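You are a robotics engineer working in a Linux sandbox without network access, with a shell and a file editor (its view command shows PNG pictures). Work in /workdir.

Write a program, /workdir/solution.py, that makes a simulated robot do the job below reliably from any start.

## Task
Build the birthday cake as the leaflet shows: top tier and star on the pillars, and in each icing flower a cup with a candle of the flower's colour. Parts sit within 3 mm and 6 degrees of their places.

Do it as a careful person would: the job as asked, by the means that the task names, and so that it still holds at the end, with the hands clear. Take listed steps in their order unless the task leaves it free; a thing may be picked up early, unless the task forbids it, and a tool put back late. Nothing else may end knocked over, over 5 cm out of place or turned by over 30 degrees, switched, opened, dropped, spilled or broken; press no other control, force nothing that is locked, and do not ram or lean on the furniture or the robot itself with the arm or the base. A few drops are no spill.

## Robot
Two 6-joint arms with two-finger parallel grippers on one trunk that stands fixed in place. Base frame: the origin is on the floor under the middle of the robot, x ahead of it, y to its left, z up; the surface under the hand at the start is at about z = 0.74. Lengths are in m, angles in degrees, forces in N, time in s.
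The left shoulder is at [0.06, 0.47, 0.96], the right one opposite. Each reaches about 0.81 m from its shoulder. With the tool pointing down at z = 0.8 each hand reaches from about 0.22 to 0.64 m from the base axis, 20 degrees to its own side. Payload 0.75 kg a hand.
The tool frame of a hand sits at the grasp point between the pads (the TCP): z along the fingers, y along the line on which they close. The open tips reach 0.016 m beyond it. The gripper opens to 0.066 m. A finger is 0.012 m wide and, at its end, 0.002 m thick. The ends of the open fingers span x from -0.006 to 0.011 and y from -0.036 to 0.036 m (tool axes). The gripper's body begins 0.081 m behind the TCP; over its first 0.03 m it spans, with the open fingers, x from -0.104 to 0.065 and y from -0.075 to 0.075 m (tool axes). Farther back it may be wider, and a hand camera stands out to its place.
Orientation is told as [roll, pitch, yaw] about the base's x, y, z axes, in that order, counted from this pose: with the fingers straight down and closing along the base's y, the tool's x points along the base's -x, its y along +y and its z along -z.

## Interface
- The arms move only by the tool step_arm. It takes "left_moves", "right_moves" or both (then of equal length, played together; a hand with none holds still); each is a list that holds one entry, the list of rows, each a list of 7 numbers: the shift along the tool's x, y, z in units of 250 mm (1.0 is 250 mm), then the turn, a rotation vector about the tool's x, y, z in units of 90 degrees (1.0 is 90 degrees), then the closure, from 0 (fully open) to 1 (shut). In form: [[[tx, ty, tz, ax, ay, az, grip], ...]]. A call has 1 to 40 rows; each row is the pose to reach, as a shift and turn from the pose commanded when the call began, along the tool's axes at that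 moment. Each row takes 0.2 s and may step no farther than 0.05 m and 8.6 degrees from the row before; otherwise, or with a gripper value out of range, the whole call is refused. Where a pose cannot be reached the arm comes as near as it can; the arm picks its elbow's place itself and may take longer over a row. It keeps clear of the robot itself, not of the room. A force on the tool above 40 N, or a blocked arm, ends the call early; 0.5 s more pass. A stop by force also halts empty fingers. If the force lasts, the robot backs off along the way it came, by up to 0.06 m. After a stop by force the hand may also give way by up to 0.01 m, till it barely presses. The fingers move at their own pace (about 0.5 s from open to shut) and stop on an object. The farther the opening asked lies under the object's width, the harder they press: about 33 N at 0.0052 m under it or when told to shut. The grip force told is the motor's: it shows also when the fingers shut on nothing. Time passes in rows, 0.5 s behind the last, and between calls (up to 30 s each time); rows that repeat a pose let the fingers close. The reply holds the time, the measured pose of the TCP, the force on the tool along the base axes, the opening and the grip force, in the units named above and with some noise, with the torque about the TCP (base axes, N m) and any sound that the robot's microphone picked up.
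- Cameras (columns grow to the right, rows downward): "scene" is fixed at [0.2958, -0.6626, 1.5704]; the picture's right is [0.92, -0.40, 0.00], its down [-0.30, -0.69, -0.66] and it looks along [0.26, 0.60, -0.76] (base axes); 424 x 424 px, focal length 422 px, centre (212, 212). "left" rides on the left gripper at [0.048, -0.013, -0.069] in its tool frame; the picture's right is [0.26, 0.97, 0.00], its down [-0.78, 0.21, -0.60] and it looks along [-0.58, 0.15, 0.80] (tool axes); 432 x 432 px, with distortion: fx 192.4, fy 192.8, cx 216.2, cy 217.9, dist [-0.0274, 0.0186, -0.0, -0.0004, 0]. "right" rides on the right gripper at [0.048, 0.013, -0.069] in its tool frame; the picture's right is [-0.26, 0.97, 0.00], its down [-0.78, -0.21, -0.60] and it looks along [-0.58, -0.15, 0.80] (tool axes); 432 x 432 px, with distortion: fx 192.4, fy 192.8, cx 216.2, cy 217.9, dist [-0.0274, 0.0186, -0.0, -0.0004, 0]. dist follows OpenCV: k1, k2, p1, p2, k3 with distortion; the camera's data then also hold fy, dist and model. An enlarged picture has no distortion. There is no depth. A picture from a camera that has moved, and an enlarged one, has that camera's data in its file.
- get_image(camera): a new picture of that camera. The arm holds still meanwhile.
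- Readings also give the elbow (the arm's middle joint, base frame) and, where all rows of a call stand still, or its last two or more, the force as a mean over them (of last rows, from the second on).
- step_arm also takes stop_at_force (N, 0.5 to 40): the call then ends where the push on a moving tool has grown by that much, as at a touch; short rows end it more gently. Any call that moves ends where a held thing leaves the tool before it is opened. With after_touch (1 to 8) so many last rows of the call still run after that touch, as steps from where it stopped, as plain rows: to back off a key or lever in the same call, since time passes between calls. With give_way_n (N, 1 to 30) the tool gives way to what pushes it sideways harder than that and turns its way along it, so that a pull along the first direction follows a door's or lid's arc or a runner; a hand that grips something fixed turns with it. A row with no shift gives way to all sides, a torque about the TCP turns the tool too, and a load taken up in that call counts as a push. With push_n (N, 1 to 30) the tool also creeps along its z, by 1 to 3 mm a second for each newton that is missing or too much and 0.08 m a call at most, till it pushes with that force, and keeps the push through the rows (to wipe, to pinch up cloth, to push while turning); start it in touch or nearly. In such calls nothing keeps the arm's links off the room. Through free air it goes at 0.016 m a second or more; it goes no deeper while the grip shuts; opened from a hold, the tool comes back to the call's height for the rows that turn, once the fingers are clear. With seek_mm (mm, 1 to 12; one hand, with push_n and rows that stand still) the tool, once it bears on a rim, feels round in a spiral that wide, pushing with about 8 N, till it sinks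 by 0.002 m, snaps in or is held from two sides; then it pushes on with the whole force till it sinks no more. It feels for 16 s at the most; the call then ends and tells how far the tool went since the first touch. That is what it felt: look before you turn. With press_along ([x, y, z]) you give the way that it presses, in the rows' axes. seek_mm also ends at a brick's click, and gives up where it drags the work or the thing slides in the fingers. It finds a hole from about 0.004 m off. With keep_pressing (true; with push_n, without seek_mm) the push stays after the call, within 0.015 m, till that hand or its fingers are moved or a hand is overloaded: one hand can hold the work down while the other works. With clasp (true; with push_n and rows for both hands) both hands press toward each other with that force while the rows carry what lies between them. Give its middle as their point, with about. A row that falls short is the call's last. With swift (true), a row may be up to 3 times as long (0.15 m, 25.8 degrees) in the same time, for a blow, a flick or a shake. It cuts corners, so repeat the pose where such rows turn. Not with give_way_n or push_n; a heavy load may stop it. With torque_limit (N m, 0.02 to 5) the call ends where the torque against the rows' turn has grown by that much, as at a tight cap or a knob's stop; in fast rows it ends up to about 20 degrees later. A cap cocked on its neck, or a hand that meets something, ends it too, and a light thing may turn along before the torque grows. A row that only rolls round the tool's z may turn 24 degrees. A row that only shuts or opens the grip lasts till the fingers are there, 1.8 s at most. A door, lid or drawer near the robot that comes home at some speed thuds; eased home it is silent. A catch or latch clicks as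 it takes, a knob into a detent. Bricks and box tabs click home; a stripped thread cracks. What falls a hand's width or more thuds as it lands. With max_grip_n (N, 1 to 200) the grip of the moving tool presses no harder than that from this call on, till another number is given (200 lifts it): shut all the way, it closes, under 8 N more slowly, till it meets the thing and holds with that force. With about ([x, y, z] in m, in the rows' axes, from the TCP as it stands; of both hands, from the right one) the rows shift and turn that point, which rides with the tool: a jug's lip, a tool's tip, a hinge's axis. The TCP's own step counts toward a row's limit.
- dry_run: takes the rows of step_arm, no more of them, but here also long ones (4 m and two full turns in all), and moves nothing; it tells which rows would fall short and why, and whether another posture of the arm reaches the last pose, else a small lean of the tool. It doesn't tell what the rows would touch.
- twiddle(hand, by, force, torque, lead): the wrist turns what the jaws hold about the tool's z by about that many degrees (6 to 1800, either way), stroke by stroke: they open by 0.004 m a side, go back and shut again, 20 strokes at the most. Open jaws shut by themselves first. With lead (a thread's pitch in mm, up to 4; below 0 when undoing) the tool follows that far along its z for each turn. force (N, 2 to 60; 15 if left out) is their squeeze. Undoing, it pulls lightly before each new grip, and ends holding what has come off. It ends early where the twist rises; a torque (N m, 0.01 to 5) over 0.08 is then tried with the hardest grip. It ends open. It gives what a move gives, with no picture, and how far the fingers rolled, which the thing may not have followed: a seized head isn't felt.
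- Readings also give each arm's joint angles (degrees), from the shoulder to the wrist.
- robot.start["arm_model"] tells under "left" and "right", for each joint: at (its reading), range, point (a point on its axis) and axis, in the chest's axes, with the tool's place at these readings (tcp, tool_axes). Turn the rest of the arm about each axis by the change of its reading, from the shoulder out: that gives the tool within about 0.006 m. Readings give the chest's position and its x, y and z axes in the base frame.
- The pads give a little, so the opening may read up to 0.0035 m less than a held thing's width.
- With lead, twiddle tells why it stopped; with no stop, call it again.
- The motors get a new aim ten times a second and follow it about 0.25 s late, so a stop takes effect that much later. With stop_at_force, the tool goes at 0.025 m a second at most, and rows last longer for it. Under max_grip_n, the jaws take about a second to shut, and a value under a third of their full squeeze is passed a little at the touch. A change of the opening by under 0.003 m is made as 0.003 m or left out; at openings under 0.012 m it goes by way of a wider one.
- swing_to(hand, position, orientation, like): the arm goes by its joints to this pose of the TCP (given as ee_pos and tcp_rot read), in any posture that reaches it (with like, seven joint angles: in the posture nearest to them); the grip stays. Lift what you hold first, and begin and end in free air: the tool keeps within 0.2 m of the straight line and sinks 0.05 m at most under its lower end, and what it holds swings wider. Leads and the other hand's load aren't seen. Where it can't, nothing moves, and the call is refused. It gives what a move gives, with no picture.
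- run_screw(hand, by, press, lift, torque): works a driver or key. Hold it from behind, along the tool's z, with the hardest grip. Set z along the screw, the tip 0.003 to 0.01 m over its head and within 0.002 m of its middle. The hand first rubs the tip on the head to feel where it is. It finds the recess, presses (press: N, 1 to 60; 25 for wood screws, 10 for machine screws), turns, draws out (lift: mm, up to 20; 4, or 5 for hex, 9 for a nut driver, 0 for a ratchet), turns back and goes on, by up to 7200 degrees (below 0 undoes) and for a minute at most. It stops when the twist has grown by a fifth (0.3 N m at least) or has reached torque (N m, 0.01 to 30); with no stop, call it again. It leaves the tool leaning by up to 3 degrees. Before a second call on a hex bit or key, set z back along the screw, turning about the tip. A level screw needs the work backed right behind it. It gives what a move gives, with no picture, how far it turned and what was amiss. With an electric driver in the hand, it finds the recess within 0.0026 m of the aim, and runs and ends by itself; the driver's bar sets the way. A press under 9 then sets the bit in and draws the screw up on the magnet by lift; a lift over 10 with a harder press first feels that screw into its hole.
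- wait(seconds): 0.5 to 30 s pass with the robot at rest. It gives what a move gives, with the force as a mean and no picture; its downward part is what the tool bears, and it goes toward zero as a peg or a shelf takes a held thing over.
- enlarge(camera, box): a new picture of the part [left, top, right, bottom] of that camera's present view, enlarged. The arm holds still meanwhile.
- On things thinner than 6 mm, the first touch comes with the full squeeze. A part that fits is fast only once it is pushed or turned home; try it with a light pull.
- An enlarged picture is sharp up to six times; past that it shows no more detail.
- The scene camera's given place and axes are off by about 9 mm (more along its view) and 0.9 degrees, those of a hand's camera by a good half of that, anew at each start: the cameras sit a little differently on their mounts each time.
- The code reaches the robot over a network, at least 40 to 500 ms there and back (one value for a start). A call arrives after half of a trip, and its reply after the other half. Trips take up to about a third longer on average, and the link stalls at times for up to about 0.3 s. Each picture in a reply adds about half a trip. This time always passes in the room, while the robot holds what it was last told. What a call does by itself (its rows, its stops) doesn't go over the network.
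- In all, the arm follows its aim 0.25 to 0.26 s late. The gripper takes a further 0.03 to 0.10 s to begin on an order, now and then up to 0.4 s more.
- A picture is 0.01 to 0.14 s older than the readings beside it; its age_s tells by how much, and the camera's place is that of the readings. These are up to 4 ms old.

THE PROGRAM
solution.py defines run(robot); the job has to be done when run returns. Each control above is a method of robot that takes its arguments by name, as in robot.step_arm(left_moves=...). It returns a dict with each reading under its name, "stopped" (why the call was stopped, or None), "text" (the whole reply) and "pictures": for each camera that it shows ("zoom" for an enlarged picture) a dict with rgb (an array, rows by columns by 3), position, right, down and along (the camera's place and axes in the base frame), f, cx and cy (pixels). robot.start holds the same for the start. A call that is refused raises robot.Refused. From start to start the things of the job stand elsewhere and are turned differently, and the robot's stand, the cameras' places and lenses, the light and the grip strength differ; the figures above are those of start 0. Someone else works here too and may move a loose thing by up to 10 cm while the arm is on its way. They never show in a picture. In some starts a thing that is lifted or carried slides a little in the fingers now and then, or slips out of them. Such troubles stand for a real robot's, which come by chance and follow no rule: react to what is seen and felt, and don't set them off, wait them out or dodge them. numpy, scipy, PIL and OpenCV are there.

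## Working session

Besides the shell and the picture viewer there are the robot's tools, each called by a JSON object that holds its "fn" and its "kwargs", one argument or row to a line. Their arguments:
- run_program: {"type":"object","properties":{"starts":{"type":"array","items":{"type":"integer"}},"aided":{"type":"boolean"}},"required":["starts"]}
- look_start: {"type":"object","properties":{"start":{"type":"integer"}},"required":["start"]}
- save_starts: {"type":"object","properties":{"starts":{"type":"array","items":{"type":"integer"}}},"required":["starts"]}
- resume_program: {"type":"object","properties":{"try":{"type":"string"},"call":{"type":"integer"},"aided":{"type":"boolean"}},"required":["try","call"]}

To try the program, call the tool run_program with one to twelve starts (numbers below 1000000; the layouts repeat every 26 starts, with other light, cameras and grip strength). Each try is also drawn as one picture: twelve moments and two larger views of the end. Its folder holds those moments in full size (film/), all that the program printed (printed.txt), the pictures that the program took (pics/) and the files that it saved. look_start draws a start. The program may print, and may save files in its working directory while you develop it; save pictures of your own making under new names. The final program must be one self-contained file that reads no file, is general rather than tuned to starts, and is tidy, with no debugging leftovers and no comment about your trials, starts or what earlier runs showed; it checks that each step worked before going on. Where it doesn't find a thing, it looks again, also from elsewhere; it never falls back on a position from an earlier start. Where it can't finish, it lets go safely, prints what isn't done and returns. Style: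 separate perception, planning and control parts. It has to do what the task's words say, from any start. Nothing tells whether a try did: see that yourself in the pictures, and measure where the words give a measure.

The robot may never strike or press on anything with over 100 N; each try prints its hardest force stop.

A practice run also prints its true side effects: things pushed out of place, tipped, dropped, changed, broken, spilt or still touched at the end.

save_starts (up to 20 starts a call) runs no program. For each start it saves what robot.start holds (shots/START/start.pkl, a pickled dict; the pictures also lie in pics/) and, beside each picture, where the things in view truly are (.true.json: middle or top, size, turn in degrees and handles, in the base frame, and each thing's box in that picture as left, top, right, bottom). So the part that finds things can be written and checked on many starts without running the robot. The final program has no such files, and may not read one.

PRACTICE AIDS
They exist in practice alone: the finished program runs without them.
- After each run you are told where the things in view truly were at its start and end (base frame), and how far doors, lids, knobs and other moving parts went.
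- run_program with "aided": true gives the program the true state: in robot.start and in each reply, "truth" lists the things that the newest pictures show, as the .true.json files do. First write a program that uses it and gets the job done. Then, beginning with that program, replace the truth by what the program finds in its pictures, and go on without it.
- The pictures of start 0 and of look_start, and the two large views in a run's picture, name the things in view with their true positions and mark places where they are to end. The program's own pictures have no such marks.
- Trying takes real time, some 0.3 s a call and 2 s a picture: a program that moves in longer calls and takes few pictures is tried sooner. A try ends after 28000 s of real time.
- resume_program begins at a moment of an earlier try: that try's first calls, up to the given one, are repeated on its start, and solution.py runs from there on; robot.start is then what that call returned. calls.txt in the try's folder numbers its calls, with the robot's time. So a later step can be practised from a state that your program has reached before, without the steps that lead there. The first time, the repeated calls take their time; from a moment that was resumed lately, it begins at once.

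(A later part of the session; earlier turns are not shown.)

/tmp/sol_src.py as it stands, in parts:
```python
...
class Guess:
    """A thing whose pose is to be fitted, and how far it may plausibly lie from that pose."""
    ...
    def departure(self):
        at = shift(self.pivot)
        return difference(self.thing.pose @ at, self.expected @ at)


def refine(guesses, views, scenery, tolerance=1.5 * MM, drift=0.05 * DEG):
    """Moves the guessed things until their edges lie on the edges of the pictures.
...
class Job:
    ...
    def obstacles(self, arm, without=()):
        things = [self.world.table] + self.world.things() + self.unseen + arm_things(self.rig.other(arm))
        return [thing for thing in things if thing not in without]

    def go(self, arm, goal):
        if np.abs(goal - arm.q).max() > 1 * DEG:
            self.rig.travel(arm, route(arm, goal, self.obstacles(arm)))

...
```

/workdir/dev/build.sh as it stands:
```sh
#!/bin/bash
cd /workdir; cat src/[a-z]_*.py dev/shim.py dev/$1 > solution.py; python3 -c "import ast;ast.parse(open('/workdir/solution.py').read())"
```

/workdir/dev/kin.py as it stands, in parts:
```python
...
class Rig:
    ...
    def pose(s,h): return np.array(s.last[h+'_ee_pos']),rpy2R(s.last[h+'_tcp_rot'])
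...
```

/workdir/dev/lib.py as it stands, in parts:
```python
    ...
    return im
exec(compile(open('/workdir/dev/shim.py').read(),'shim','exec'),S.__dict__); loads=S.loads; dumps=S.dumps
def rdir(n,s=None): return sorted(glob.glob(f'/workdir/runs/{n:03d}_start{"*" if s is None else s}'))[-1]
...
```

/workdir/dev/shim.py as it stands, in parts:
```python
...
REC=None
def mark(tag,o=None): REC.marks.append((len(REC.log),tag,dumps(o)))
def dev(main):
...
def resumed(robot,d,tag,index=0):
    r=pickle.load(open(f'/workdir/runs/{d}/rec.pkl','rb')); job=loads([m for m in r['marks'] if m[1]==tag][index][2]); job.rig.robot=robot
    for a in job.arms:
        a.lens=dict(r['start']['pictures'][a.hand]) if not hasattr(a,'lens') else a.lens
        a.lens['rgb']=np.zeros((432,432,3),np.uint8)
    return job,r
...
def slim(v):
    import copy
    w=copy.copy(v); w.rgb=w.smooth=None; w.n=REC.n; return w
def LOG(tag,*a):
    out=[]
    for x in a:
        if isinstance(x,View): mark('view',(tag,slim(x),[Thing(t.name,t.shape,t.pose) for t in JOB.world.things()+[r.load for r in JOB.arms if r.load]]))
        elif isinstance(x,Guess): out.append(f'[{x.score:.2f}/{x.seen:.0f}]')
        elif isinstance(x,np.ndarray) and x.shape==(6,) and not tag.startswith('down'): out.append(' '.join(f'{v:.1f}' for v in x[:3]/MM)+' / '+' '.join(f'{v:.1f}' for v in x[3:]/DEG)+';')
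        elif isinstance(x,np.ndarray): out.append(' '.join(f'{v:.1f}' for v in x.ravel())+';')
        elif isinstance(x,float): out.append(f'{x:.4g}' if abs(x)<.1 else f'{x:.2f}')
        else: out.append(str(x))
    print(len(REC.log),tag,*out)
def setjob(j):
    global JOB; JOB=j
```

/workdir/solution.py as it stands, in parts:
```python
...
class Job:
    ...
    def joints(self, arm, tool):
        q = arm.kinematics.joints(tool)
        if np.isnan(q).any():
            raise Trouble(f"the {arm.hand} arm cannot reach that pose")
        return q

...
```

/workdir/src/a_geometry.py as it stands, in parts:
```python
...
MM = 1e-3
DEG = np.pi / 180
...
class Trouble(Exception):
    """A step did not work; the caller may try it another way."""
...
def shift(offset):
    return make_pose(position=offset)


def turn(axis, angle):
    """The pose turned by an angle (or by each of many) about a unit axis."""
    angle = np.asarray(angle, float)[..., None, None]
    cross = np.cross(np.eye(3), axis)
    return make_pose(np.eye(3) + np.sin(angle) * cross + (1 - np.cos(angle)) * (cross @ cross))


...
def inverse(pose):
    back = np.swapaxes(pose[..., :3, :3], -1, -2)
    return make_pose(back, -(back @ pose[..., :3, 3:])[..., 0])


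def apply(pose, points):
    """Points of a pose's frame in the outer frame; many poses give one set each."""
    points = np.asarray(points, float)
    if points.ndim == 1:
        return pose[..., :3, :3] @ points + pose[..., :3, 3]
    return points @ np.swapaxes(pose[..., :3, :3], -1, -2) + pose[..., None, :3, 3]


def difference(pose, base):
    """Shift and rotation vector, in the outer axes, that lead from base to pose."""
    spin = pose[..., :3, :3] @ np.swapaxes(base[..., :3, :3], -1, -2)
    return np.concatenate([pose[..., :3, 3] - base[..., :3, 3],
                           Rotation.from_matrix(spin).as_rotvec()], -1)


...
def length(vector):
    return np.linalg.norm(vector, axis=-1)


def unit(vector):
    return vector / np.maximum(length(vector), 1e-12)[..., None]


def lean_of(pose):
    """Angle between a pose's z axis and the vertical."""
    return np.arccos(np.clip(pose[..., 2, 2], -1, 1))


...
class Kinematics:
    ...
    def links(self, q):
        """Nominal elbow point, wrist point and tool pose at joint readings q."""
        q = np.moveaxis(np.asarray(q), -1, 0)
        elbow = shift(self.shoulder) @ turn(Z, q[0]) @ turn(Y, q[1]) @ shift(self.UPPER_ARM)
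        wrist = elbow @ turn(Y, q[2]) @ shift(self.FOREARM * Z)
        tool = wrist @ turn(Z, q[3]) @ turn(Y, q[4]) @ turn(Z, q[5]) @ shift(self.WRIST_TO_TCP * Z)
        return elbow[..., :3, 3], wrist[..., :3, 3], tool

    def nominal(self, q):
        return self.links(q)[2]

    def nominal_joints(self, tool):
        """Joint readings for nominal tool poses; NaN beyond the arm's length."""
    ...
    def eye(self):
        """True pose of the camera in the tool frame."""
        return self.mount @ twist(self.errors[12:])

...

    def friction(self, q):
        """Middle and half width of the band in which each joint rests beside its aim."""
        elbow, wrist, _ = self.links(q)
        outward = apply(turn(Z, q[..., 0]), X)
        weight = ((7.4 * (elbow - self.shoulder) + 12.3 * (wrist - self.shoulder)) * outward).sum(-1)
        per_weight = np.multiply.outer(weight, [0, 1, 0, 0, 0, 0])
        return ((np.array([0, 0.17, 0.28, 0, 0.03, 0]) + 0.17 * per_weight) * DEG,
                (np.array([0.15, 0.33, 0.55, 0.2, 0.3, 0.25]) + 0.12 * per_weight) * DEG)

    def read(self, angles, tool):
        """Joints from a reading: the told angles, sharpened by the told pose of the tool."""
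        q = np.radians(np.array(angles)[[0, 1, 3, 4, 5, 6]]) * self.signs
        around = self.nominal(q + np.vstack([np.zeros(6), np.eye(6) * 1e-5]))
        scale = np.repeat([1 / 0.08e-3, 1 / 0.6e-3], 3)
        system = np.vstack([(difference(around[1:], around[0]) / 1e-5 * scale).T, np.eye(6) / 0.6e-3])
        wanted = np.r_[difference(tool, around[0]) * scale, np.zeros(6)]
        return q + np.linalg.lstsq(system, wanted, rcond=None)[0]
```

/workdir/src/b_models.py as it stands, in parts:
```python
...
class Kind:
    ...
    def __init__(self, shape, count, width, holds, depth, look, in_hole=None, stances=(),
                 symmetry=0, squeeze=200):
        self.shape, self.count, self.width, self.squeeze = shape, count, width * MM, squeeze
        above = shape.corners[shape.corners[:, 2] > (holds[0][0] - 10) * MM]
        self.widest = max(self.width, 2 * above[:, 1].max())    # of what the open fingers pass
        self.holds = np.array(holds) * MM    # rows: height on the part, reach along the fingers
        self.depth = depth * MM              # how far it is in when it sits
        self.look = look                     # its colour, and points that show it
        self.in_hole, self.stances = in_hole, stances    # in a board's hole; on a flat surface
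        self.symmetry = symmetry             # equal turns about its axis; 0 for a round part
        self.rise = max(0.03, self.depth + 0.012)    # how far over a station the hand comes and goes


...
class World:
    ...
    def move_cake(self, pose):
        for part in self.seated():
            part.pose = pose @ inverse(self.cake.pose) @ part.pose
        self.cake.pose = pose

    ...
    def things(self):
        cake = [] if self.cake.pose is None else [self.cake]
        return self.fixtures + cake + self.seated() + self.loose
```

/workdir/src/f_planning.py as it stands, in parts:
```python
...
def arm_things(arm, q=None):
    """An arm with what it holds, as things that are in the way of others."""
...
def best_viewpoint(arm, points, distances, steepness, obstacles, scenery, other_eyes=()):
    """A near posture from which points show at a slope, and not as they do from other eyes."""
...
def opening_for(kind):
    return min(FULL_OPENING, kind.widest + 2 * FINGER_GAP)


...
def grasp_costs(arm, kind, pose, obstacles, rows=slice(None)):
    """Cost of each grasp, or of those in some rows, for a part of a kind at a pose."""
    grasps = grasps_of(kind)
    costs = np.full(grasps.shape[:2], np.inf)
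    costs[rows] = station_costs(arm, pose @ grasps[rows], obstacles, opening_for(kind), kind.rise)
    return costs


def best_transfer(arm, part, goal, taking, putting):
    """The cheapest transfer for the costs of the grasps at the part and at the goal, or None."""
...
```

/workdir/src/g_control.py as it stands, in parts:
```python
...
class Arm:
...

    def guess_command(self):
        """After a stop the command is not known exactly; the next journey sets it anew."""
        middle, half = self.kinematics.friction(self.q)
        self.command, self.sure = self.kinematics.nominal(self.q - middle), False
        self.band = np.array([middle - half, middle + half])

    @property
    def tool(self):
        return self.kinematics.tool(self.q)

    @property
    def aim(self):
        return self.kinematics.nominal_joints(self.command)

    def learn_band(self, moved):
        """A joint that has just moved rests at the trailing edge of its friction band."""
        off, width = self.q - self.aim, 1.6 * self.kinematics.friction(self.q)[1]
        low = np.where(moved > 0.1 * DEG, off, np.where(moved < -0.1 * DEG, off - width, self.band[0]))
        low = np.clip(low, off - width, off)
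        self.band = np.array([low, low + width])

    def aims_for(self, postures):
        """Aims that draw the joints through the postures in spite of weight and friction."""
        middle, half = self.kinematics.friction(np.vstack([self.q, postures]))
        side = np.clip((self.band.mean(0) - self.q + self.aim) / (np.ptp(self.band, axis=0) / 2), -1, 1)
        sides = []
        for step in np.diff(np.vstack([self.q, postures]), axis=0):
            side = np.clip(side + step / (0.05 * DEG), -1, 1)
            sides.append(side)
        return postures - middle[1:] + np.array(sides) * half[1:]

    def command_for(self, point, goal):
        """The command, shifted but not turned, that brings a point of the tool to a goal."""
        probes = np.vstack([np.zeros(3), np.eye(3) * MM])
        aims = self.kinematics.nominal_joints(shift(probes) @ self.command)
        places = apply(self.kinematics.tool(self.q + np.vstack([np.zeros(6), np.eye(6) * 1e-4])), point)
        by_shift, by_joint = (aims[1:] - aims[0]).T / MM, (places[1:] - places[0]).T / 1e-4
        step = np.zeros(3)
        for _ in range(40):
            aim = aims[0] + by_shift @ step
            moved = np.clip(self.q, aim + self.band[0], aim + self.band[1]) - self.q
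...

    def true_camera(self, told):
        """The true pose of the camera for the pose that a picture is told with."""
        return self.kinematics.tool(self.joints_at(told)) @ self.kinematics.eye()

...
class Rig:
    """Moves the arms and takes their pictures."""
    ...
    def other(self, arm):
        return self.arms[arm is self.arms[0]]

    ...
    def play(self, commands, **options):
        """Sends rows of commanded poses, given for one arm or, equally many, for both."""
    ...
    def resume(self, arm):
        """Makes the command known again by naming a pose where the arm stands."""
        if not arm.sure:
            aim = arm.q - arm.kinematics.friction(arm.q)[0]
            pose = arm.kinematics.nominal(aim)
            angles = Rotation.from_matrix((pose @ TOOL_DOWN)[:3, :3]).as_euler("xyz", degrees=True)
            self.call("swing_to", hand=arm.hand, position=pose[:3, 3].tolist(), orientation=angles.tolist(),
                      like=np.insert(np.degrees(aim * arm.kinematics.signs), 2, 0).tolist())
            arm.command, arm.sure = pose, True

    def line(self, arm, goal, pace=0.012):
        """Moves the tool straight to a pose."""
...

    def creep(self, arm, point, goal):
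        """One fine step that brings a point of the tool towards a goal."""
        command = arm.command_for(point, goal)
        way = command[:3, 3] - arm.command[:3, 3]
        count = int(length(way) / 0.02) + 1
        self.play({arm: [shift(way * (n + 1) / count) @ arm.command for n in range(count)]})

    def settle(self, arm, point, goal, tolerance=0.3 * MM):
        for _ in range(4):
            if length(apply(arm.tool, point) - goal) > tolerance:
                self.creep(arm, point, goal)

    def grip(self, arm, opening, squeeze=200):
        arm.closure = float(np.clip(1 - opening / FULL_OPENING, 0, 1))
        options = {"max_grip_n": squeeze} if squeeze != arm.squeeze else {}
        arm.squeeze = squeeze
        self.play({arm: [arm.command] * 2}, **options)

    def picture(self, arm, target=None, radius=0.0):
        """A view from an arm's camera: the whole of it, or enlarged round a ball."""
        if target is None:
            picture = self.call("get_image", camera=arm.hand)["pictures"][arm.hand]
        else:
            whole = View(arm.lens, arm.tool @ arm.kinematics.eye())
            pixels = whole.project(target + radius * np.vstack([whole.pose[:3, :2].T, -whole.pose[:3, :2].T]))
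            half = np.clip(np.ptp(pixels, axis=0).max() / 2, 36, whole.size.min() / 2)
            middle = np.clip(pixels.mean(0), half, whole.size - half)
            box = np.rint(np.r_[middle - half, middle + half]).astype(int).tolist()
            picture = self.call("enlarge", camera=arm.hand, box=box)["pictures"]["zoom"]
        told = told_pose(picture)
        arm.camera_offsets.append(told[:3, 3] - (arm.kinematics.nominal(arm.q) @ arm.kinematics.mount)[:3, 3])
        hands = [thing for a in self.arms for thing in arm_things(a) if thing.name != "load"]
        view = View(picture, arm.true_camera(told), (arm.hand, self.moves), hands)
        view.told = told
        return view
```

View /workdir/pics/o.png

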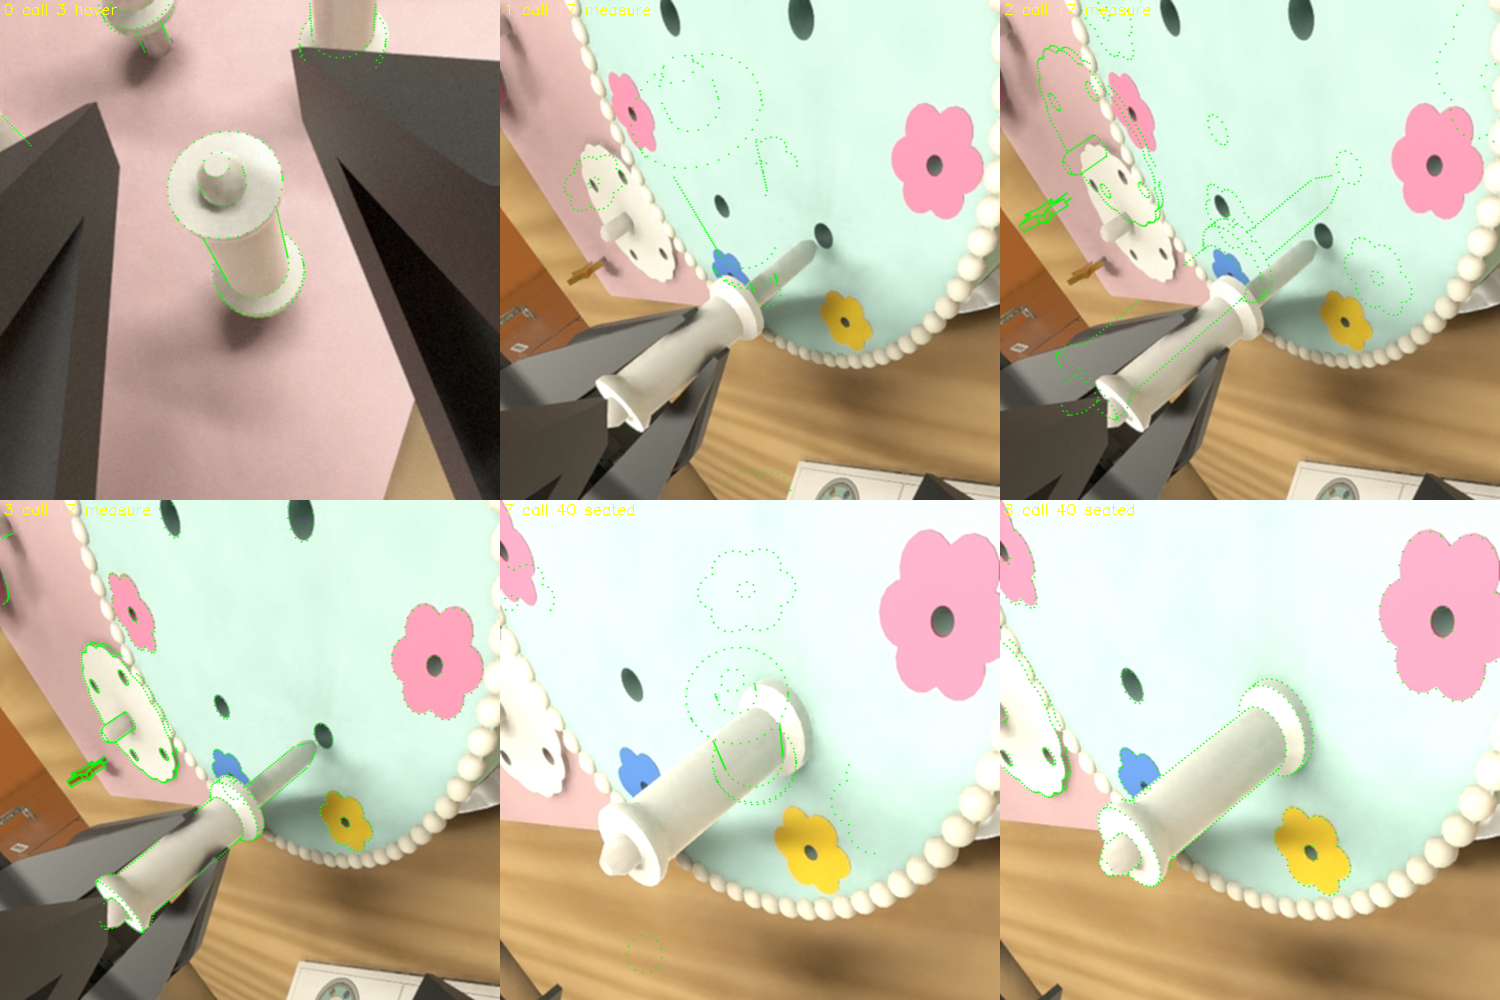

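```bash
cd /workdir; python3 - <<'E'
p='src/a_geometry.py'; s=open(p).read()
a=s.index('    def friction(self, q):'); b=s.index('    def read(self')
s=s[:a]+'''    def friction(self, q):
        """Lower and upper edge of the band in which each joint rests beside its aim."""
        elbow, wrist, tool = self.links(q)
        outward, forearm = apply(turn(Z, q[..., 0]), X), unit(wrist - elbow)
        weight = ((7.4 * (elbow - self.shoulder) + 12.3 * (wrist - self.shoulder)) * outward).sum(-1)
        per_weight = np.multiply.outer(weight, [0, 1, 0, 0, 0, 0])
        roll = np.multiply.outer(np.cross(forearm, tool[..., :3, 2])[..., 2], [0, 0, 0, -0.4, 0, 0])
        middle = np.array([0, 0.17, 0.28, 0, 0.03, 0]) + 0.17 * per_weight + roll
        half = np.array([0.13, 0.25, 0.45, 0.17, 0.25, 0.2]) + 0.12 * per_weight
        return np.stack([middle - half, middle + half]) * DEG

'''+s[b:]
open(p,'w').write(s)

p='src/g_control.py'; s=open(p).read()
a=s.index('    def guess_command(self):'); b=s.index('    def true_camera(')
s=s[:a]+'''    def guess_command(self):
        """After a stop the command is not known exactly; the next journey sets it anew."""
        self.command = self.kinematics.nominal(self.q - self.kinematics.friction(self.q).mean(0))
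        self.sure, self.band_errors = False, np.zeros((2, 6))

    @property
    def tool(self):
        return self.kinematics.tool(self.q)

    @property
    def aim(self):
        return self.kinematics.nominal_joints(self.command)

    def band(self, q):
        return [edge + error for edge, error in zip(self.kinematics.friction(q), self.band_errors)]

    def learn_band(self, moved):
        """A joint that has just moved rests at the trailing edge of its friction band."""
        off, (low, high) = self.q - self.aim, self.band(self.q)
        trailing = [(moved > 0.08 * DEG) & (2 * off < low + high), (moved < -0.08 * DEG) & (2 * off > low + high)]
        trust = np.where([off < low, off > high], 0.8, 0.4 * np.array(trailing))
        self.band_errors = np.clip(self.band_errors + trust * (off - [low, high]), -1.5 * DEG, 1.5 * DEG)
        if np.abs(moved).max() > 8 * DEG:
            self.band_errors *= 0.3

    def aims_for(self, postures):
        """Aims that draw the joints through the postures in spite of weight and friction."""
        postures = np.vstack([self.q, postures])
        low, high = self.band(postures)
        shares = [np.clip((self.q - self.aim - low[0]) / (high[0] - low[0]), 0, 1)]
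        for step in np.diff(postures, axis=0):
            shares.append(np.clip(shares[-1] - step / (0.1 * DEG), 0, 1))
        return (postures - low - np.array(shares) * (high - low))[1:]

    def command_for(self, point, goal):
        """The command, shifted but not turned, that brings a point of the tool towards a goal."""
        probes = np.vstack([np.zeros(3), np.eye(3) * MM])
        aims = self.kinematics.nominal_joints(shift(probes) @ self.command)
        places = apply(self.kinematics.tool(self.q + np.vstack([np.zeros(6), np.eye(6) * 1e-4])), point)
        by_shift, by_joint = (aims[1:] - aims[0]).T / MM, (places[1:] - places[0]).T / 1e-4
        off, (low, high), step = self.q - aims[0], self.band(self.q), np.zeros(3)
        for _ in range(30):
            pulled = off - by_shift @ step
            moved = np.clip(pulled, np.minimum(low, off), np.maximum(high, off)) - pulled
            step += 0.6 * (goal - places[0] - by_joint @ moved)
        if not np.isfinite(step).all():
            raise Trouble(f"the {self.hand} arm is at the end of its reach")
        return shift(step) @ self.command

'''+s[b:]
s=s.replace("aim = arm.q - arm.kinematics.friction(arm.q)[0]","aim = arm.q - arm.kinematics.friction(arm.q).mean(0)")
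a=s.index('    def creep(self'); b=s.index('    def grip(self')
s=s[:a]+'''    def creep(self, arm, point, goal):
        """One fine step that brings a point of the tool towards a goal; returns where it is then."""
        way = arm.command_for(point, goal)[:3, 3] - arm.command[:3, 3]
        count = int(length(way) / 0.006) + 1
        self.play({arm: [shift(way * (n + 1) / count) @ arm.command for n in range(count)]})
        return apply(arm.tool, point)

    def descend(self, arm, point, goal, stride, lag_limit=4 * MM):
        """Lowers a point of the tool to a goal, steering sideways; returns the height that is left.

        The joints never turn back. A tool that falls behind is bearing on something, and ends it.
        """
        here, lag = apply(arm.tool, point), 0.0
        for _ in range(40):
            left = here[2] - goal[2]
            if left < 0.6 * MM or lag > lag_limit:
                break
            drop = min(left, np.clip(left / 2, 2 * MM, stride))
            here = self.creep(arm, point, goal + (left - drop) * Z)
            lag = max(0.0, lag + drop - 1.3 * (left + goal[2] - here[2]))
            LOG('   down', (here - goal) / MM, lag / MM)
        return here[2] - goal[2]

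    def centre(self, arm, point, goal, tolerance):
        """Steers a point of the tool over a goal, sinking as little as it can."""
        for _ in range(6):
            here = apply(arm.tool, point)
            if length((here - goal)[:2]) < tolerance or here[2] < goal[2] + 1 * MM:
                break
            here = self.creep(arm, point, np.r_[goal[:2], here[2] - 0.4 * MM])
            LOG('   centre', (here - goal) / MM)
        return length((apply(arm.tool, point) - goal)[:2])

'''+s[b:]
open(p,'w').write(s)
E
cat > src/i_handling.py <<'E'

    # ---- Taking and putting

    def joints(self, arm, tool):
        q = arm.kinematics.joints(tool)
        if np.isnan(q).any():
            raise Trouble(f"the {arm.hand} arm cannot reach that pose")
        return q

    def take(self, transfer):
        arm, part, kind = transfer.arm, transfer.part, transfer.part.kind
        up = shift(kind.rise * Z)
        self.rig.grip(arm, opening_for(kind))
        self.go(arm, self.joints(arm, up @ part.pose @ transfer.grasp))
        view = self.rig.picture(arm, part.centre, part.shape.radius + 5 * MM)
        guess = Guess(part, (2, 2, 0.5), (0.7, 0.7, 4)); before = part.pose
        refine([guess], [view], self.world.things(), 2 * MM)
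        LOG('hover', guess, difference(part.pose, before), view)
        goal = part.pose @ transfer.grasp
        for sunk in (0.007, 0.014):
            self.rig.line(arm, shift((kind.rise - sunk) * Z) @ goal)
            LOG('line', difference(arm.tool, shift((kind.rise - sunk) * Z) @ goal))
        self.rig.descend(arm, PADS, apply(goal, PADS), 0.01)
        self.rig.grip(arm, 0, kind.squeeze)
        LOG('gripped', difference(arm.tool, goal), arm.opening)
        arm.load, arm.hold = part, inverse(arm.tool) @ part.pose
        self.world.loose.remove(part)
        self.rig.line(arm, up @ arm.tool, 0.008)
        LOG('lifted', difference(arm.tool, up @ goal), arm.opening)

    def measure(self, arm, observer, point):
        part, cake = arm.load, self.world.cake
        middle = (part.centre + point) / 2
        views = [self.rig.picture(a, middle, max(0.055, part.shape.radius + 0.015)) for a in (arm, observer)]
        held = Guess(part, (2, 0.7, 2), (1.5, 4, 1.5), arm.tool[:3, :3], apply(arm.tool, PADS))
        base = Guess(cake, (1, 1, 0.3), (0.05, 0.05, 0.5), pivot=cake.pose[:3, 3])
        refine([held, base], views, self.world.things() + [part], 2 * MM)
        arm.hold = inverse(arm.tool) @ part.pose
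        LOG('measure', held, held.departure(), base, base.departure(), *views)
        fitted, cake.pose = cake.pose, base.expected
        self.world.move_cake(fitted)

    def put(self, transfer, place):
        arm, part, kind = transfer.arm, transfer.part, transfer.part.kind
        observer, local = self.rig.other(arm), inverse(self.world.cake.pose) @ transfer.goal
        def goal(height):
            return shift(height * Z) @ self.world.cake.pose @ local
        hover = self.joints(arm, goal(kind.rise) @ inverse(arm.hold))
        self.go(arm, hover)
        points = np.array([goal(h)[:3, 3] for h in (0.005, 0.015, kind.rise)]) if kind.width < 0.02 and part.name != 'plate' else np.array([goal(0.02 + kind.rise + part.shape.centre[2] * 2)[:3, 3]])
        self.go(observer, best_viewpoint(observer, points, (0.17, 0.21, 0.26), 0.5, self.obstacles(observer),
                                         self.world.things() + arm_things(arm)[:3], [(arm.tool @ arm.kinematics.eye())[:3, 3]]))
        self.measure(arm, observer, goal(0)[:3, 3])
        for gap in (0.013, 0.009):
            self.rig.line(arm, goal(kind.depth + gap) @ inverse(arm.hold))
            LOG('aligned', difference(part.pose, goal(kind.depth + gap)))
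        self.measure(arm, observer, goal(0)[:3, 3])
        tip = part.shape.corners[:, 2].min() * Z
        point = apply(arm.hold, tip)
        self.rig.descend(arm, point, apply(goal(kind.depth + 4 * MM), tip), 0.003)
        self.rig.centre(arm, point, apply(goal(kind.depth), tip), 0.5 * MM)
        left = self.rig.descend(arm, point, apply(goal(-1 * MM), tip), 0.004)
        LOG('in', left / MM, difference(part.pose, goal(0)))
        self.rig.grip(arm, opening_for(kind), arm.squeeze)
        arm.load, place.part = None, part
        self.rig.line(arm, shift(kind.rise * Z) @ arm.tool)
        part.pose = goal(0)
        views = [self.rig.picture(a, part.centre, part.shape.radius + 0.01) for a in (arm, observer)]
        guess = Guess(part, 3, 3)
        refine([guess], views, self.world.things(), 3 * MM)
        LOG('seated', guess, difference(part.pose, goal(0)), *views)
E
sed -i 's/^PAD_X = 4 \* MM .*/PAD_X = 4 * MM    # the middle of the pads, beside the TCP\nPADS = np.array([PAD_X, 0, 10 * MM])/' src/f_planning.py
sed -i 's/self.rise = max(0.03, self.depth + 0.012) /self.rise = self.depth + 0.02 /' src/b_models.py
python3 - <<'E'
p='/workdir/dev/shim.py'; s=open(p).read()
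s=s.replace("w.rgb=w.smooth=None; w.n=REC.n; return w","w.rgb=w.smooth=None; return w")
s+='''_picture=Rig.picture
def _pic(self,*a,**k):
    v=_picture(self,*a,**k); v.n=REC.n; return v
Rig.picture=_pic
'''
s=s.replace("        a.lens['rgb']=","        if not hasattr(a,'band_errors'): a.band_errors=np.zeros((2,6)); del a.band\n        a.lens['rgb']=")
s=s.replace("    print(len(REC.log),tag,*out)","""    if tag.startswith('  '): print(tag.strip()[0]+':',*out,end=' ')
    else: print(len(REC.log),tag,*out)""")
open(p,'w').write(s)
E
cat > dev/x3.py <<'E'
def do(job,place,part,arm):
    W=job.world; goal=W.cake.pose@place.local
    for a in job.arms:
        if a is not arm and place.name!='pillar': job.go(a,a.home)
    ob=[W.table]+[t for t in W.things() if t is not part]
    tr=best_transfer(arm,part,goal,grasp_costs(arm,part.kind,part.pose,ob),grasp_costs(arm,part.kind,goal,ob))
    print('==',place,'cost',round(tr.cost,2),'tilt',round(180-lean_of(tr.grasp)/DEG),round(tr.grasp[2,0],1))
    job.take(tr)
    try: job.put(tr,place)
    except Trouble as e: print(e); o=job.rig.other(arm); job.go(o,o.home); job.put(tr,place)
    mark('placed',job)
def main(robot):
    job,r=resumed(robot,'015_start18','placed',-1); W=job.world; setjob(job); L=list(W.loose); P=W.places; l,r=job.arms
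    do(job,P[2],L[1],r); do(job,P[1],L[0],r); do(job,P[4],L[-1],l); do(job,P[5],L[5],l)
    do(job,P[10],L[2],r); do(job,P[11],L[3],r); do(job,P[12],L[4],r); do(job,P[13],L[6],l)
run=dev(main)
E
dev/build.sh x3.py; tail -n 1 runs/015_start18/calls.txt
```

```text
267 473.3 s enlarge
```

{"fn": "resume_program", "kwargs": {
  "try": "015_start18",
  "call": 267
}}

```text
start 18: the program ran to its end; ended at 895 s after 293 calls; force stops 0; side effects: none; picture: runs/016_start18/film.png
truly, at the start (base frame, m): iced birthday cake middle [0.452, -0.032, 0.781], turned -108.0 degrees; spiked pillar middle [0.303, -0.238, 0.789], turned -94.0 degrees; spiked pillar middle [0.363, -0.241, 0.789], turned -94.0 degrees; spiked pillar middle [0.299, -0.293, 0.789], turned -94.0 degrees; spiked pillar middle [0.359, -0.296, 0.789], turned -94.0 degrees; separator plate middle [0.475, -0.279, 0.774], turned -94.0 degrees; small top tier middle [0.349, -0.373, 0.784], turned -94.0 degrees; gold star topper middle [0.499, -0.38, 0.774], turned -94.0 degrees; candle cup middle [0.658, 0.361, 0.747], turned -70.0 degrees; pink striped candle middle [0.48, 0.365, 0.773], turned -90.0 degrees; candle cup middle [0.281, 0.307, 0.747], turned 140.0 degrees; blue striped candle middle [0.545, 0.3, 0.773], turned -90.0 degrees; yellow striped candle middle [0.48, 0.235, 0.773], turned -90.0 degrees; candle cup middle [0.595, 0.293, 0.747], turned 151.0 degrees; pink striped candle middle [0.545, 0.235, 0.773], turned -90.0 degrees; candle cup middle [0.604, 0.268, 0.747], turned 22.0 degrees
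truly, at the end (base frame, m): iced birthday cake middle [0.453, -0.032, 0.781], turned -108.0 degrees; spiked pillar middle [0.436, 0.001, 0.832], turned 50.0 degrees; spiked pillar middle [0.485, -0.015, 0.832], turned 169.0 degrees; spiked pillar middle [0.42, -0.049, 0.832], turned 0.0 degrees; spiked pillar middle [0.469, -0.065, 0.832], turned -179.0 degrees; separator plate middle [0.452, -0.032, 0.886], turned -108.0 degrees; small top tier middle [0.453, -0.033, 0.9], turned 43.0 degrees; gold star topper middle [0.451, -0.032, 0.938], turned 73.0 degrees; candle cup middle [0.409, 0.017, 0.821], turned 41.0 degrees; pink striped candle middle [0.473, 0.031, 0.855], turned -89.0 degrees; candle cup middle [0.281, 0.307, 0.747], turned 140.0 degrees; blue striped candle middle [0.545, 0.3, 0.773], turned -90.0 degrees; candle cup middle [0.473, 0.031, 0.821], turned -40.0 degrees; yellow striped candle middle [0.48, 0.235, 0.773], turned -90.0 degrees; candle cup middle [0.595, 0.293, 0.747], turned 151.0 degrees; pink striped candle middle [0.545, 0.235, 0.773], turned -90.0 degrees
.3; 0 d: 1.6 0.9 5.3; 0 d: 0.6 -0.3 2.7; 0 d: 0.3 -0.3 0.8; 0 d: -1.0 0.8 -1.2; 0 200 gripped -1.5 0.9 -1.4 / 0.2 -0.7 0.2; 0.0572
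201 lifted -1.9 3.1 -2.6 / 0.7 -0.7 0.4; 0.0572
206 measure [0.73/176] 0.4 -2.0 0.5 / -1.4 -1.3 0.8; [0.57/144] -0.0 -0.2 0.1 / -0.0 0.0 -0.0;
207 aligned 0.6 0.2 1.9 / -0.1 -0.2 0.2;
208 aligned -0.5 0.1 -2.2 / -0.1 0.2 0.1;
210 measure [0.70/176] -0.1 -0.2 -1.0 / -0.4 -0.1 0.2; [0.61/114] 0.1 0.2 0.0 / -0.0 -0.0 0.1;
d: -0.7 -0.9 -1.2; 0 c: -0.0 0.6 1.4; c: -1.2 -1.4 -3.0; d: 0.4 1.1 17.6; 0 d: -0.2 0.4 12.1; 0 d: 0.1 0.1 7.7; 0 d: 0.4 0.6 3.7; 0 d: 0.4 0.0 1.7; 0 d: 0.3 0.1 0.2; 0 219 in 0.15 0.3 0.1 -0.8 / -0.4 0.2 -0.1;
223 seated [0.64/138] -0.9 2.7 -1.0 / 2.1 1.1 -0.8;
== star cost 0.24 tilt 35 0.6
228 hover [0.78/132] 1.3 0.0 -0.2 / -0.4 -2.8 0.0;
229 line -2.5 0.3 -1.8 / 0.1 0.5 0.0;
230 line -0.1 0.3 2.0 / -0.2 0.1 0.1;
d: 1.2 0.2 13.0; 0 d: 1.0 -0.1 5.3; 0 d: -0.6 0.2 -0.3; 0 234 gripped -1.1 0.5 -0.6 / -0.1 -0.8 -0.2; 0.0044
235 lifted -0.4 1.4 0.2 / 0.1 -1.0 0.0; 0.0044
240 measure [0.76/273] 0.6 -1.0 -1.3 / 0.3 0.5 -1.0; [0.54/261] -0.0 -0.0 0.0 / 0.0 0.0 0.1;
241 aligned -1.6 0.3 -2.2 / -0.0 0.4 -0.0;
242 aligned 0.8 -0.5 -2.1 / -0.2 0.1 0.2;
244 measure [0.78/266] 0.2 -0.0 0.5 / 0.1 -0.1 0.3; [0.55/250] -0.2 -0.0 0.1 / 0.0 0.0 -0.0;
d: 0.5 -0.7 -0.2; 0 c: -0.2 -0.1 2.7; d: -0.1 0.6 15.3; 0 d: 0.3 -0.0 10.5; 0 d: -0.1 -0.6 4.5; 0 d: -0.4 -0.2 1.3; 0 d: 0.0 -0.4 -1.3; 0 251 in -1.26 0.1 -0.3 -2.3 / -0.3 0.3 0.4;
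255 seated [0.85/333] -0.2 -0.1 -2.2 / -1.8 -2.8 0.8;
== pink candle cost 0.17 tilt 60 -0.9
260 hover [0.95/124] -0.3 -0.1 -0.1 / 0.0 -0.0 0.0;
261 line 0.2 0.6 -0.3 / 0.1 -0.4 -0.0;
262 line 0.7 0.5 -0.9 / 0.0 -0.1 -0.0;
d: 0.4 -0.9 8.3; 0 d: 0.5 -0.6 3.9; 0 d: -0.2 0.0 1.5; 0 d: -0.4 0.0 -0.9; 0 267 gripped 0.0 0.2 -1.1 / -0.1 -0.4 -0.1; 0.0044
268 lifted 1.7 2.1 -1.1 / 0.1 -0.7 0.3; 0.0044
274 measure [0.89/203] 0.5 1.0 0.3 / -0.0 0.1 -0.0; [0.83/255] -0.0 0.4 -0.2 / -0.0 -0.0 -0.0;
275 aligned -2.7 0.3 -3.6 / 0.2 0.3 -0.1;
276 aligned 0.3 -0.0 -1.9 / 0.1 -0.0 -0.1;
278 measure [0.89/200] 0.1 -0.1 0.3 / 0.0 0.3 -0.0; [0.87/248] -0.1 -0.1 0.1 / 0.0 -0.0 -0.0;
d: 0.8 -0.3 -0.2; 0 c: -0.2 0.6 2.8; c: 1.4 -2.2 3.5; c: -1.0 0.8 1.3; c: 0.8 -0.7 2.2; c: -0.3 -0.2 2.5; d: 1.0 -0.2 11.7; 0 d: 1.2 -0.8 7.8; 0 d: -0.2 -0.1 2.6; 0 d: 1.2 -0.3 1.5; 0.58 d: 0.0 0.2 -0.5; 0 289 in -0.55 0.0 0.2 -1.5 / -0.7 0.4 -0.1;
293 seated [0.86/247] -0.2 -0.0 -0.2 / 0.1 -0.1 -0.0;
calls 293 pics 56 sim 894 real 285 in calls 259
```

```bash
cd /workdir; head -c 7000 runs/016_start18/printed.txt
```

```text
== pillar cost 0.3 tilt 55 0.8
4 hover [0.84/141] 0.0 0.3 -0.2 / -0.1 -0.1 -0.1;
5 line 0.2 -0.2 0.1 / -0.0 0.1 -0.1;
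6 line 0.0 -0.0 1.4 / -0.0 -0.0 -0.3;
d: -0.1 0.1 32.7; 0 d: 0.3 0.5 22.3; 0 d: 1.1 0.9 11.4; 0 d: 0.2 0.2 4.7; 0 d: -0.5 -0.3 1.8; 0 d: -0.3 -0.4 -1.8; 0 13 gripped 0.0 -0.4 -1.8 / -0.4 0.1 -0.3; 0.0126
14 lifted 1.0 1.0 0.7 / -0.2 -0.1 -0.4; 0.0126
19 measure [0.87/295] -0.0 -0.6 -0.2 / 0.2 -0.4 -0.1; [0.82/223] 0.0 0.2 -0.0 / -0.0 -0.0 0.0;
20 aligned 0.7 -0.2 -1.7 / 0.1 0.1 -0.0;
21 aligned 0.7 0.4 0.6 / 0.1 -0.0 -0.1;
23 measure [0.86/301] -0.5 -0.3 -0.3 / -0.1 0.0 -0.2; [0.79/234] -0.1 -0.2 -0.0 / -0.0 -0.0 0.0;
d: -1.1 0.0 0.2; 0 c: 0.0 0.4 3.2; d: -0.4 0.1 35.3; 0 d: -0.3 -0.2 31.5; 0 d: 0.2 -0.1 27.9; 0 d: 0.5 0.3 24.2; 0 d: 0.7 0.7 21.3; 0.18 d: 0.9 0.5 16.6; 0 d: 0.3 0.3 12.7; 0 d: 0.1 -0.4 9.2; 0 d: -0.0 -0.2 5.4; 0 d: 0.5 0.5 3.1; 0 d: 0.6 0.5 2.3; 0.98 d: 1.0 0.5 0.5; 0.72 37 in 0.54 0.6 0.4 -0.5 / 0.0 -0.7 0.1;
41 seated [0.86/344] 0.3 0.4 -0.2 / 0.0 0.0 -0.1;
== pillar cost 0.31 tilt 65 0.9
45 hover [0.84/151] 0.3 0.6 -0.1 / -0.0 -0.1 -0.7;
46 line -0.6 1.1 0.2 / 0.2 -0.0 0.2;
47 line 0.6 0.7 -0.5 / 0.3 0.1 0.1;
d: 0.3 0.6 31.2; 0 d: -0.9 -1.0 20.5; 0 d: 0.9 0.3 10.5; 0 d: 1.1 0.3 4.5; 0 d: -0.4 -0.3 1.9; 0 d: 1.1 -0.3 -0.2; 0 54 gripped 1.4 -0.3 0.0 / 0.4 -0.5 -0.1; 0.0126
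55 lifted 0.4 -1.5 1.5 / 0.5 -0.3 -0.2; 0.0126
60 measure [0.88/287] -0.1 1.0 0.2 / -0.7 1.2 -0.0; [0.81/128] 0.1 -0.2 0.1 / -0.0 -0.0 0.2;
61 aligned -0.4 -0.6 -2.1 / -0.2 0.2 0.2;
62 aligned 0.2 0.5 -0.7 / -0.0 -0.2 0.1;
64 measure [0.86/301] 0.2 -0.1 -0.0 / 0.1 -0.1 -0.0; [0.83/128] -0.0 0.0 -0.0 / -0.0 -0.0 -0.0;
d: 0.7 0.5 2.8; 0.10 d: 0.6 0.1 0.1; 0 c: 0.3 0.1 3.7; d: -1.2 -0.1 35.3; 0 d: 0.9 0.6 32.6; 0.49 d: 0.2 0.6 27.9; 0 d: 0.1 -0.4 22.7; 0 d: 0.4 0.5 20.7; 1.38 d: 0.3 -0.1 17.0; 0.53 d: 0.2 0.3 12.7; 0 d: 0.5 0.6 9.7; 0.11 d: 0.2 0.4 4.5; 0 d: 0.2 0.5 3.3; 0.71 d: 0.1 0.2 2.0; 0.91 d: 0.2 0.2 -0.2; 0.02329 79 in -0.23 -0.3 -0.1 -1.2 / 0.5 -0.8 -0.1;
83 seated [0.86/367] -0.5 0.4 -0.2 / 0.0 -0.1 0.1;
== cup cost 0.85 tilt 45 -0.7
88 hover [0.84/151] -0.1 0.6 -0.2 / -0.1 -0.0 -0.1;
89 line -0.0 -0.2 -0.4 / 0.1 -0.5 0.2;
90 line 1.8 0.8 -1.0 / 0.2 -0.5 0.1;
d: 1.9 0.8 10.0; 0 d: 1.4 -0.2 4.5; 0 d: 0.3 -0.2 1.2; 0 d: 0.1 0.1 -0.6; 0 95 gripped 0.4 0.2 -0.6 / -0.0 -0.6 -0.1; 0.0136
96 lifted -0.2 2.0 -1.0 / 0.4 -0.1 0.2; 0.0136
101 measure [0.80/301] -0.1 0.1 -0.7 / -2.4 -2.5 0.1; [0.91/265] -0.1 0.1 -0.2 / -0.0 0.0 -0.1;
102 aligned 1.6 0.9 -1.5 / -0.1 -0.1 -0.0;
103 aligned 0.0 -0.2 -0.4 / 0.2 -0.3 -0.2;
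105 measure [0.76/305] -0.2 0.0 -0.3 / -0.0 -0.4 0.0; [0.90/266] 0.1 0.0 0.1 / 0.0 -0.0 -0.0;
d: -0.4 -0.7 2.9; 0.36 d: 1.2 0.6 0.6; 0 d: -1.5 -0.2 -2.3; 0 c: -1.7 -0.3 0.4; d: 0.8 -1.4 14.3; 1.27 d: 0.4 -0.3 9.6; 0 d: 0.1 -0.6 5.8; 0 d: 0.0 0.2 3.6; 0.05008 d: 0.3 -0.5 2.0; 0.01099 d: 0.0 0.2 0.2; 0 115 in 0.23 -0.2 0.2 -0.8 / 0.0 -0.7 -0.5;
119 seated [0.92/274] 0.0 0.5 -0.5 / 0.0 0.1 0.9;
== cup cost 0.99 tilt 60 0.9
123 hover [0.93/150] -0.1 0.0 -0.0 / -0.3 0.5 -0.2;
124 line 0.6 -1.1 -0.8 / 0.1 -0.1 -0.1;
125 line 0.2 0.2 -1.0 / 0.1 0.2 0.2;
d: -0.2 -0.4 8.8; 0 d: 0.5 0.2 4.7; 0 d: 1.1 0.4 3.0; 0.10 d: -0.0 -1.1 0.8; 0 d: -0.2 -0.5 -0.3; 0 131 gripped -0.0 0.5 -1.1 / -0.1 0.1 0.2; 0.0144
132 lifted -1.1 2.0 -3.5 / 0.1 0.5 0.1; 0.0144
138 measure [0.90/250] 0.2 -0.2 -0.7 / 1.4 -0.2 0.3; [0.93/116] 0.1 0.1 -0.1 / -0.0 -0.0 -0.0;
139 aligned 0.5 0.5 -0.7 / 0.0 0.1 0.1;
140 aligned -0.1 0.2 -1.6 / -0.1 0.3 -0.1;
142 measure [0.88/245] 0.2 0.1 -0.4 / -0.1 0.1 0.4; [0.92/106] 0.2 -0.1 -0.0 / 0.0 0.0 0.0;
d: -0.2 -0.2 1.3; 0 d: -0.0 -0.2 -0.1; 0 d: 0.5 -0.7 15.6; 0 d: 0.8 -1.0 12.1; 0 d: -0.1 -0.3 7.9; 0 d: -0.1 -0.0 4.4; 0 d: 0.0 0.3 2.6; 0 d: -0.1 0.4 0.8; 0 d: 0.3 -0.5 0.0; 0 151 in 0.02438 0.5 -0.5 -1.0 / -0.0 0.5 0.1;
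155 seated [0.94/246] 0.2 -0.2 -1.0 / 0.3 -0.2 0.9;
== plate cost 0.15 tilt 50 -0.8
161 hover [0.91/189] 0.2 0.2 0.0 / 0.0 0.0 0.1;
162 line -0.6 -1.2 1.2 / -0.1 0.0 -0.0;
163 line 2.1 0.6 -1.0 / 0.1 -0.6 -0.0;
d: 0.5 0.8 4.5; 0 d: -0.9 0.5 0.4; 0 166 gripped -0.9 0.2 0.3 / 0.5 -1.1 -0.0; 0.0104
167 lifted -0.6 -1.1 0.2 / 0.2 -0.8 -0.3; 0.0104
172 measure [0.84/439] -0.1 -0.7 0.3 / 0.6 -0.6 0.4; [0.35/101] 0.3 -0.1 0.2 / 0.0 0.0 0.1;
173 aligned -0.5 1.4 1.4 / 0.3 -0.3 -0.1;
174 aligned -0.1 0.6 -1.9 / -0.2 0.0 0.2;
176 measure [0.83/404] -0.1 -0.0 0.1 / -0.0 0.0 0.1; [0.38/108] -0.3 0.0 -0.1 / 0.0 -0.0 -0.2;
d: -0.2 -0.2 -1.3; 0 d: 0.3 -1.1 4.8; 0 d: -0.1 0.4 2.1; 0 d: -0.1 0.6 1.9; 1.66 d: -0.0 0.6 1.5; 3.03 d: 0.1 0.7 1.5; 4.54 182 in 1.50 0.1 0.7 0.5 / 0.4 -0.1 0.4;
186 seated [0.83/413] 0.1 0.9 0.4 / 0.1 -0.0 0.3;
== tier cost 0.29 tilt 45 0.7
191 hover [0.72/103] 0.6 1.0 -1.3 / 0.7 -0.5 0.8;
192 line -0.6 0.4 -0.1 / -0.0 -0.3 -0.2;
193 line 0.4 -0.2 -0.2 / 0.0 -0.0 0.1;
d: 2.3 0.6 20.3; 0 d: -0.9 -0.3 9.3; 0 d: 1.6 0.9 5.3; 0 d: 0.6 -0.3 2.7; 0 d: 0.3 -0.3 0.8; 0 d: -1.0 0.8 -1.2; 0 200 gripped -1.5 0.9 -1.4 / 0.2 -0.7 0.2; 0.0572
201 lifted -1.9 3.1 -2.6 / 0.7 -0.7 0.4; 0.0572
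206 measure [0.73/176] 0.4 -2.0 0.5 / -1.4 -1.3 0.8; [0.57/144] -0.0 -0.2 0.1 / -0.0 0.0 -0.0;
207 aligned 0.6 0.2 1.9 / -0.1 -0.2 0.2;
208 aligned -0.5 0.1 -2.2 / -0.1 0.2 0.1;
210 measure [0.70/176] -0.1 -0.2 -1.0 / -0.4 -0.1 0.2; [0.61/114] 0.1 0.2 0.0 / -0.0 -0.0 0.1;
d: -0.7 -0.9 -1.2; 0 c: -0.0 0.6 1.4; c: -1.2 -1.4 -3.0; d: 0.4 1.1 17.6; 0 d: -0.2 0.4 12.1; 0 d: 0.1 0.1 7.7; 0 d: 0.4 0.6 3.7; 0 d: 0.4 0.0 1.7; 0 d: 0.3 0.1 0.2; 0 219 in 0.15 0.3 0.1 -0.8 / -0.4 0.2 -0.1;
223 seated [0.64/138] -0.9 2.7 -1.0 / 2.1 1.1 -0.8;
== star cost 0.24 tilt 35 0.6
228 hover [0.78/132] 1.3 0.0 -0.2 / -0.4 -2.8 0.0;
229 line -2.5 0.3 -1.8 / 0.1 0.5 0.0;
230 line -0.1 0.3 2.0 / -0.2 0.1 0.1;
d: 1.2 0.2 13.0; 0 d: 1.0 -0.1 5.3; 0 d: -0.6 0.2 -0.3; 0 234 gripped -1.1 0.5 -0.6 / -0.1 -0.8 -0.2; 0.0044
235 lifted -0.4 1.4 0.2 / 0.1 -1.0 0.0; 0.0044
240 measure [0.76/273] 0.6 -1.0 -1.3 / 0.3 0.5 -1.0; [0.54/261] -0.0 -0.0 0.0 / 0.0 0.0 0.1;
241 aligned -1.6 0.3 -2.2 / -0.0 0.4 -0.0;
242 aligned 0.8 -0.5 -2.1 / -0.2 0.1 0.2;
244 measure [0.78/266] 0.2 -0.0 0.5 / 0.1 -0.1 0.3; [0.55/250] -0.2 -0.0 0.1 / 0.0 0.0 -0.0;
d: 0.5 -0.7 -0.2; 0 c: -0.2 -0.1 2.7; d: -0.1 0.6 15.3; 0 d: 0.3 -0.0 10.5; 0 d: -0.1 -0.6 4.5; 0 d: -0.4 -0.2 1.3; 0 d: 0.0 -0.4 -1.3; 0 251 in -1.26 0.1 -0.3 -2.3 / -0.3 0.3 0.4;
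255 seated [0.85/333] -0.2 -0.1 -2.2 / -1.8 -2.8 0.8;
== pink candle cost 0.17 tilt 60 -0.9
260 hover [0.95/124] -0.3 -0.1 -0.1 / 0.0 -0.0 0.0;
261 line 0.2 0.6 -0.3 / 0.1 -0.4 -0.0;
262 line 0.7 0.5 -0.9 / 0.0 -0.1 -0.0;
d: 0.4 -0.9 8.3; 0 d: 0.5 -0.6 3.9; 0 d: -0.2 0.0 1.5; 0 d: -0.4 0.0 -0.9; 0 267 gripped 0.0 0.2 -1.1 / -0.1 -0.4 -0.1; 0.0044
268 lifted 1.7 2.1 -1.1 / 0.1 -0.7 0.3; 0.0044
274 measure [0.89/203] 0.5 1.0 0.3 / -0.0 0.1 -0.0; [0.83/255] -0.0 0.4 -0.2 / -0.0 -0.0 -0.0;
275 aligned -2.7 0.3 -3.6 / 0.2 0.3 -0.1;
276 aligned 0.3 -0.0 -1.9 / 0.1 -0.0 -0.1;
278 measure [0.89/200] 0.1 -0.1 0.3 / 0.0 0.3 -0.0; [0.87/248] -0.1 -0.1 0.1 / 0.0 -0.0 -0.0;
d: 0.8 -0.3 -0.2; 0 c: -0.
```

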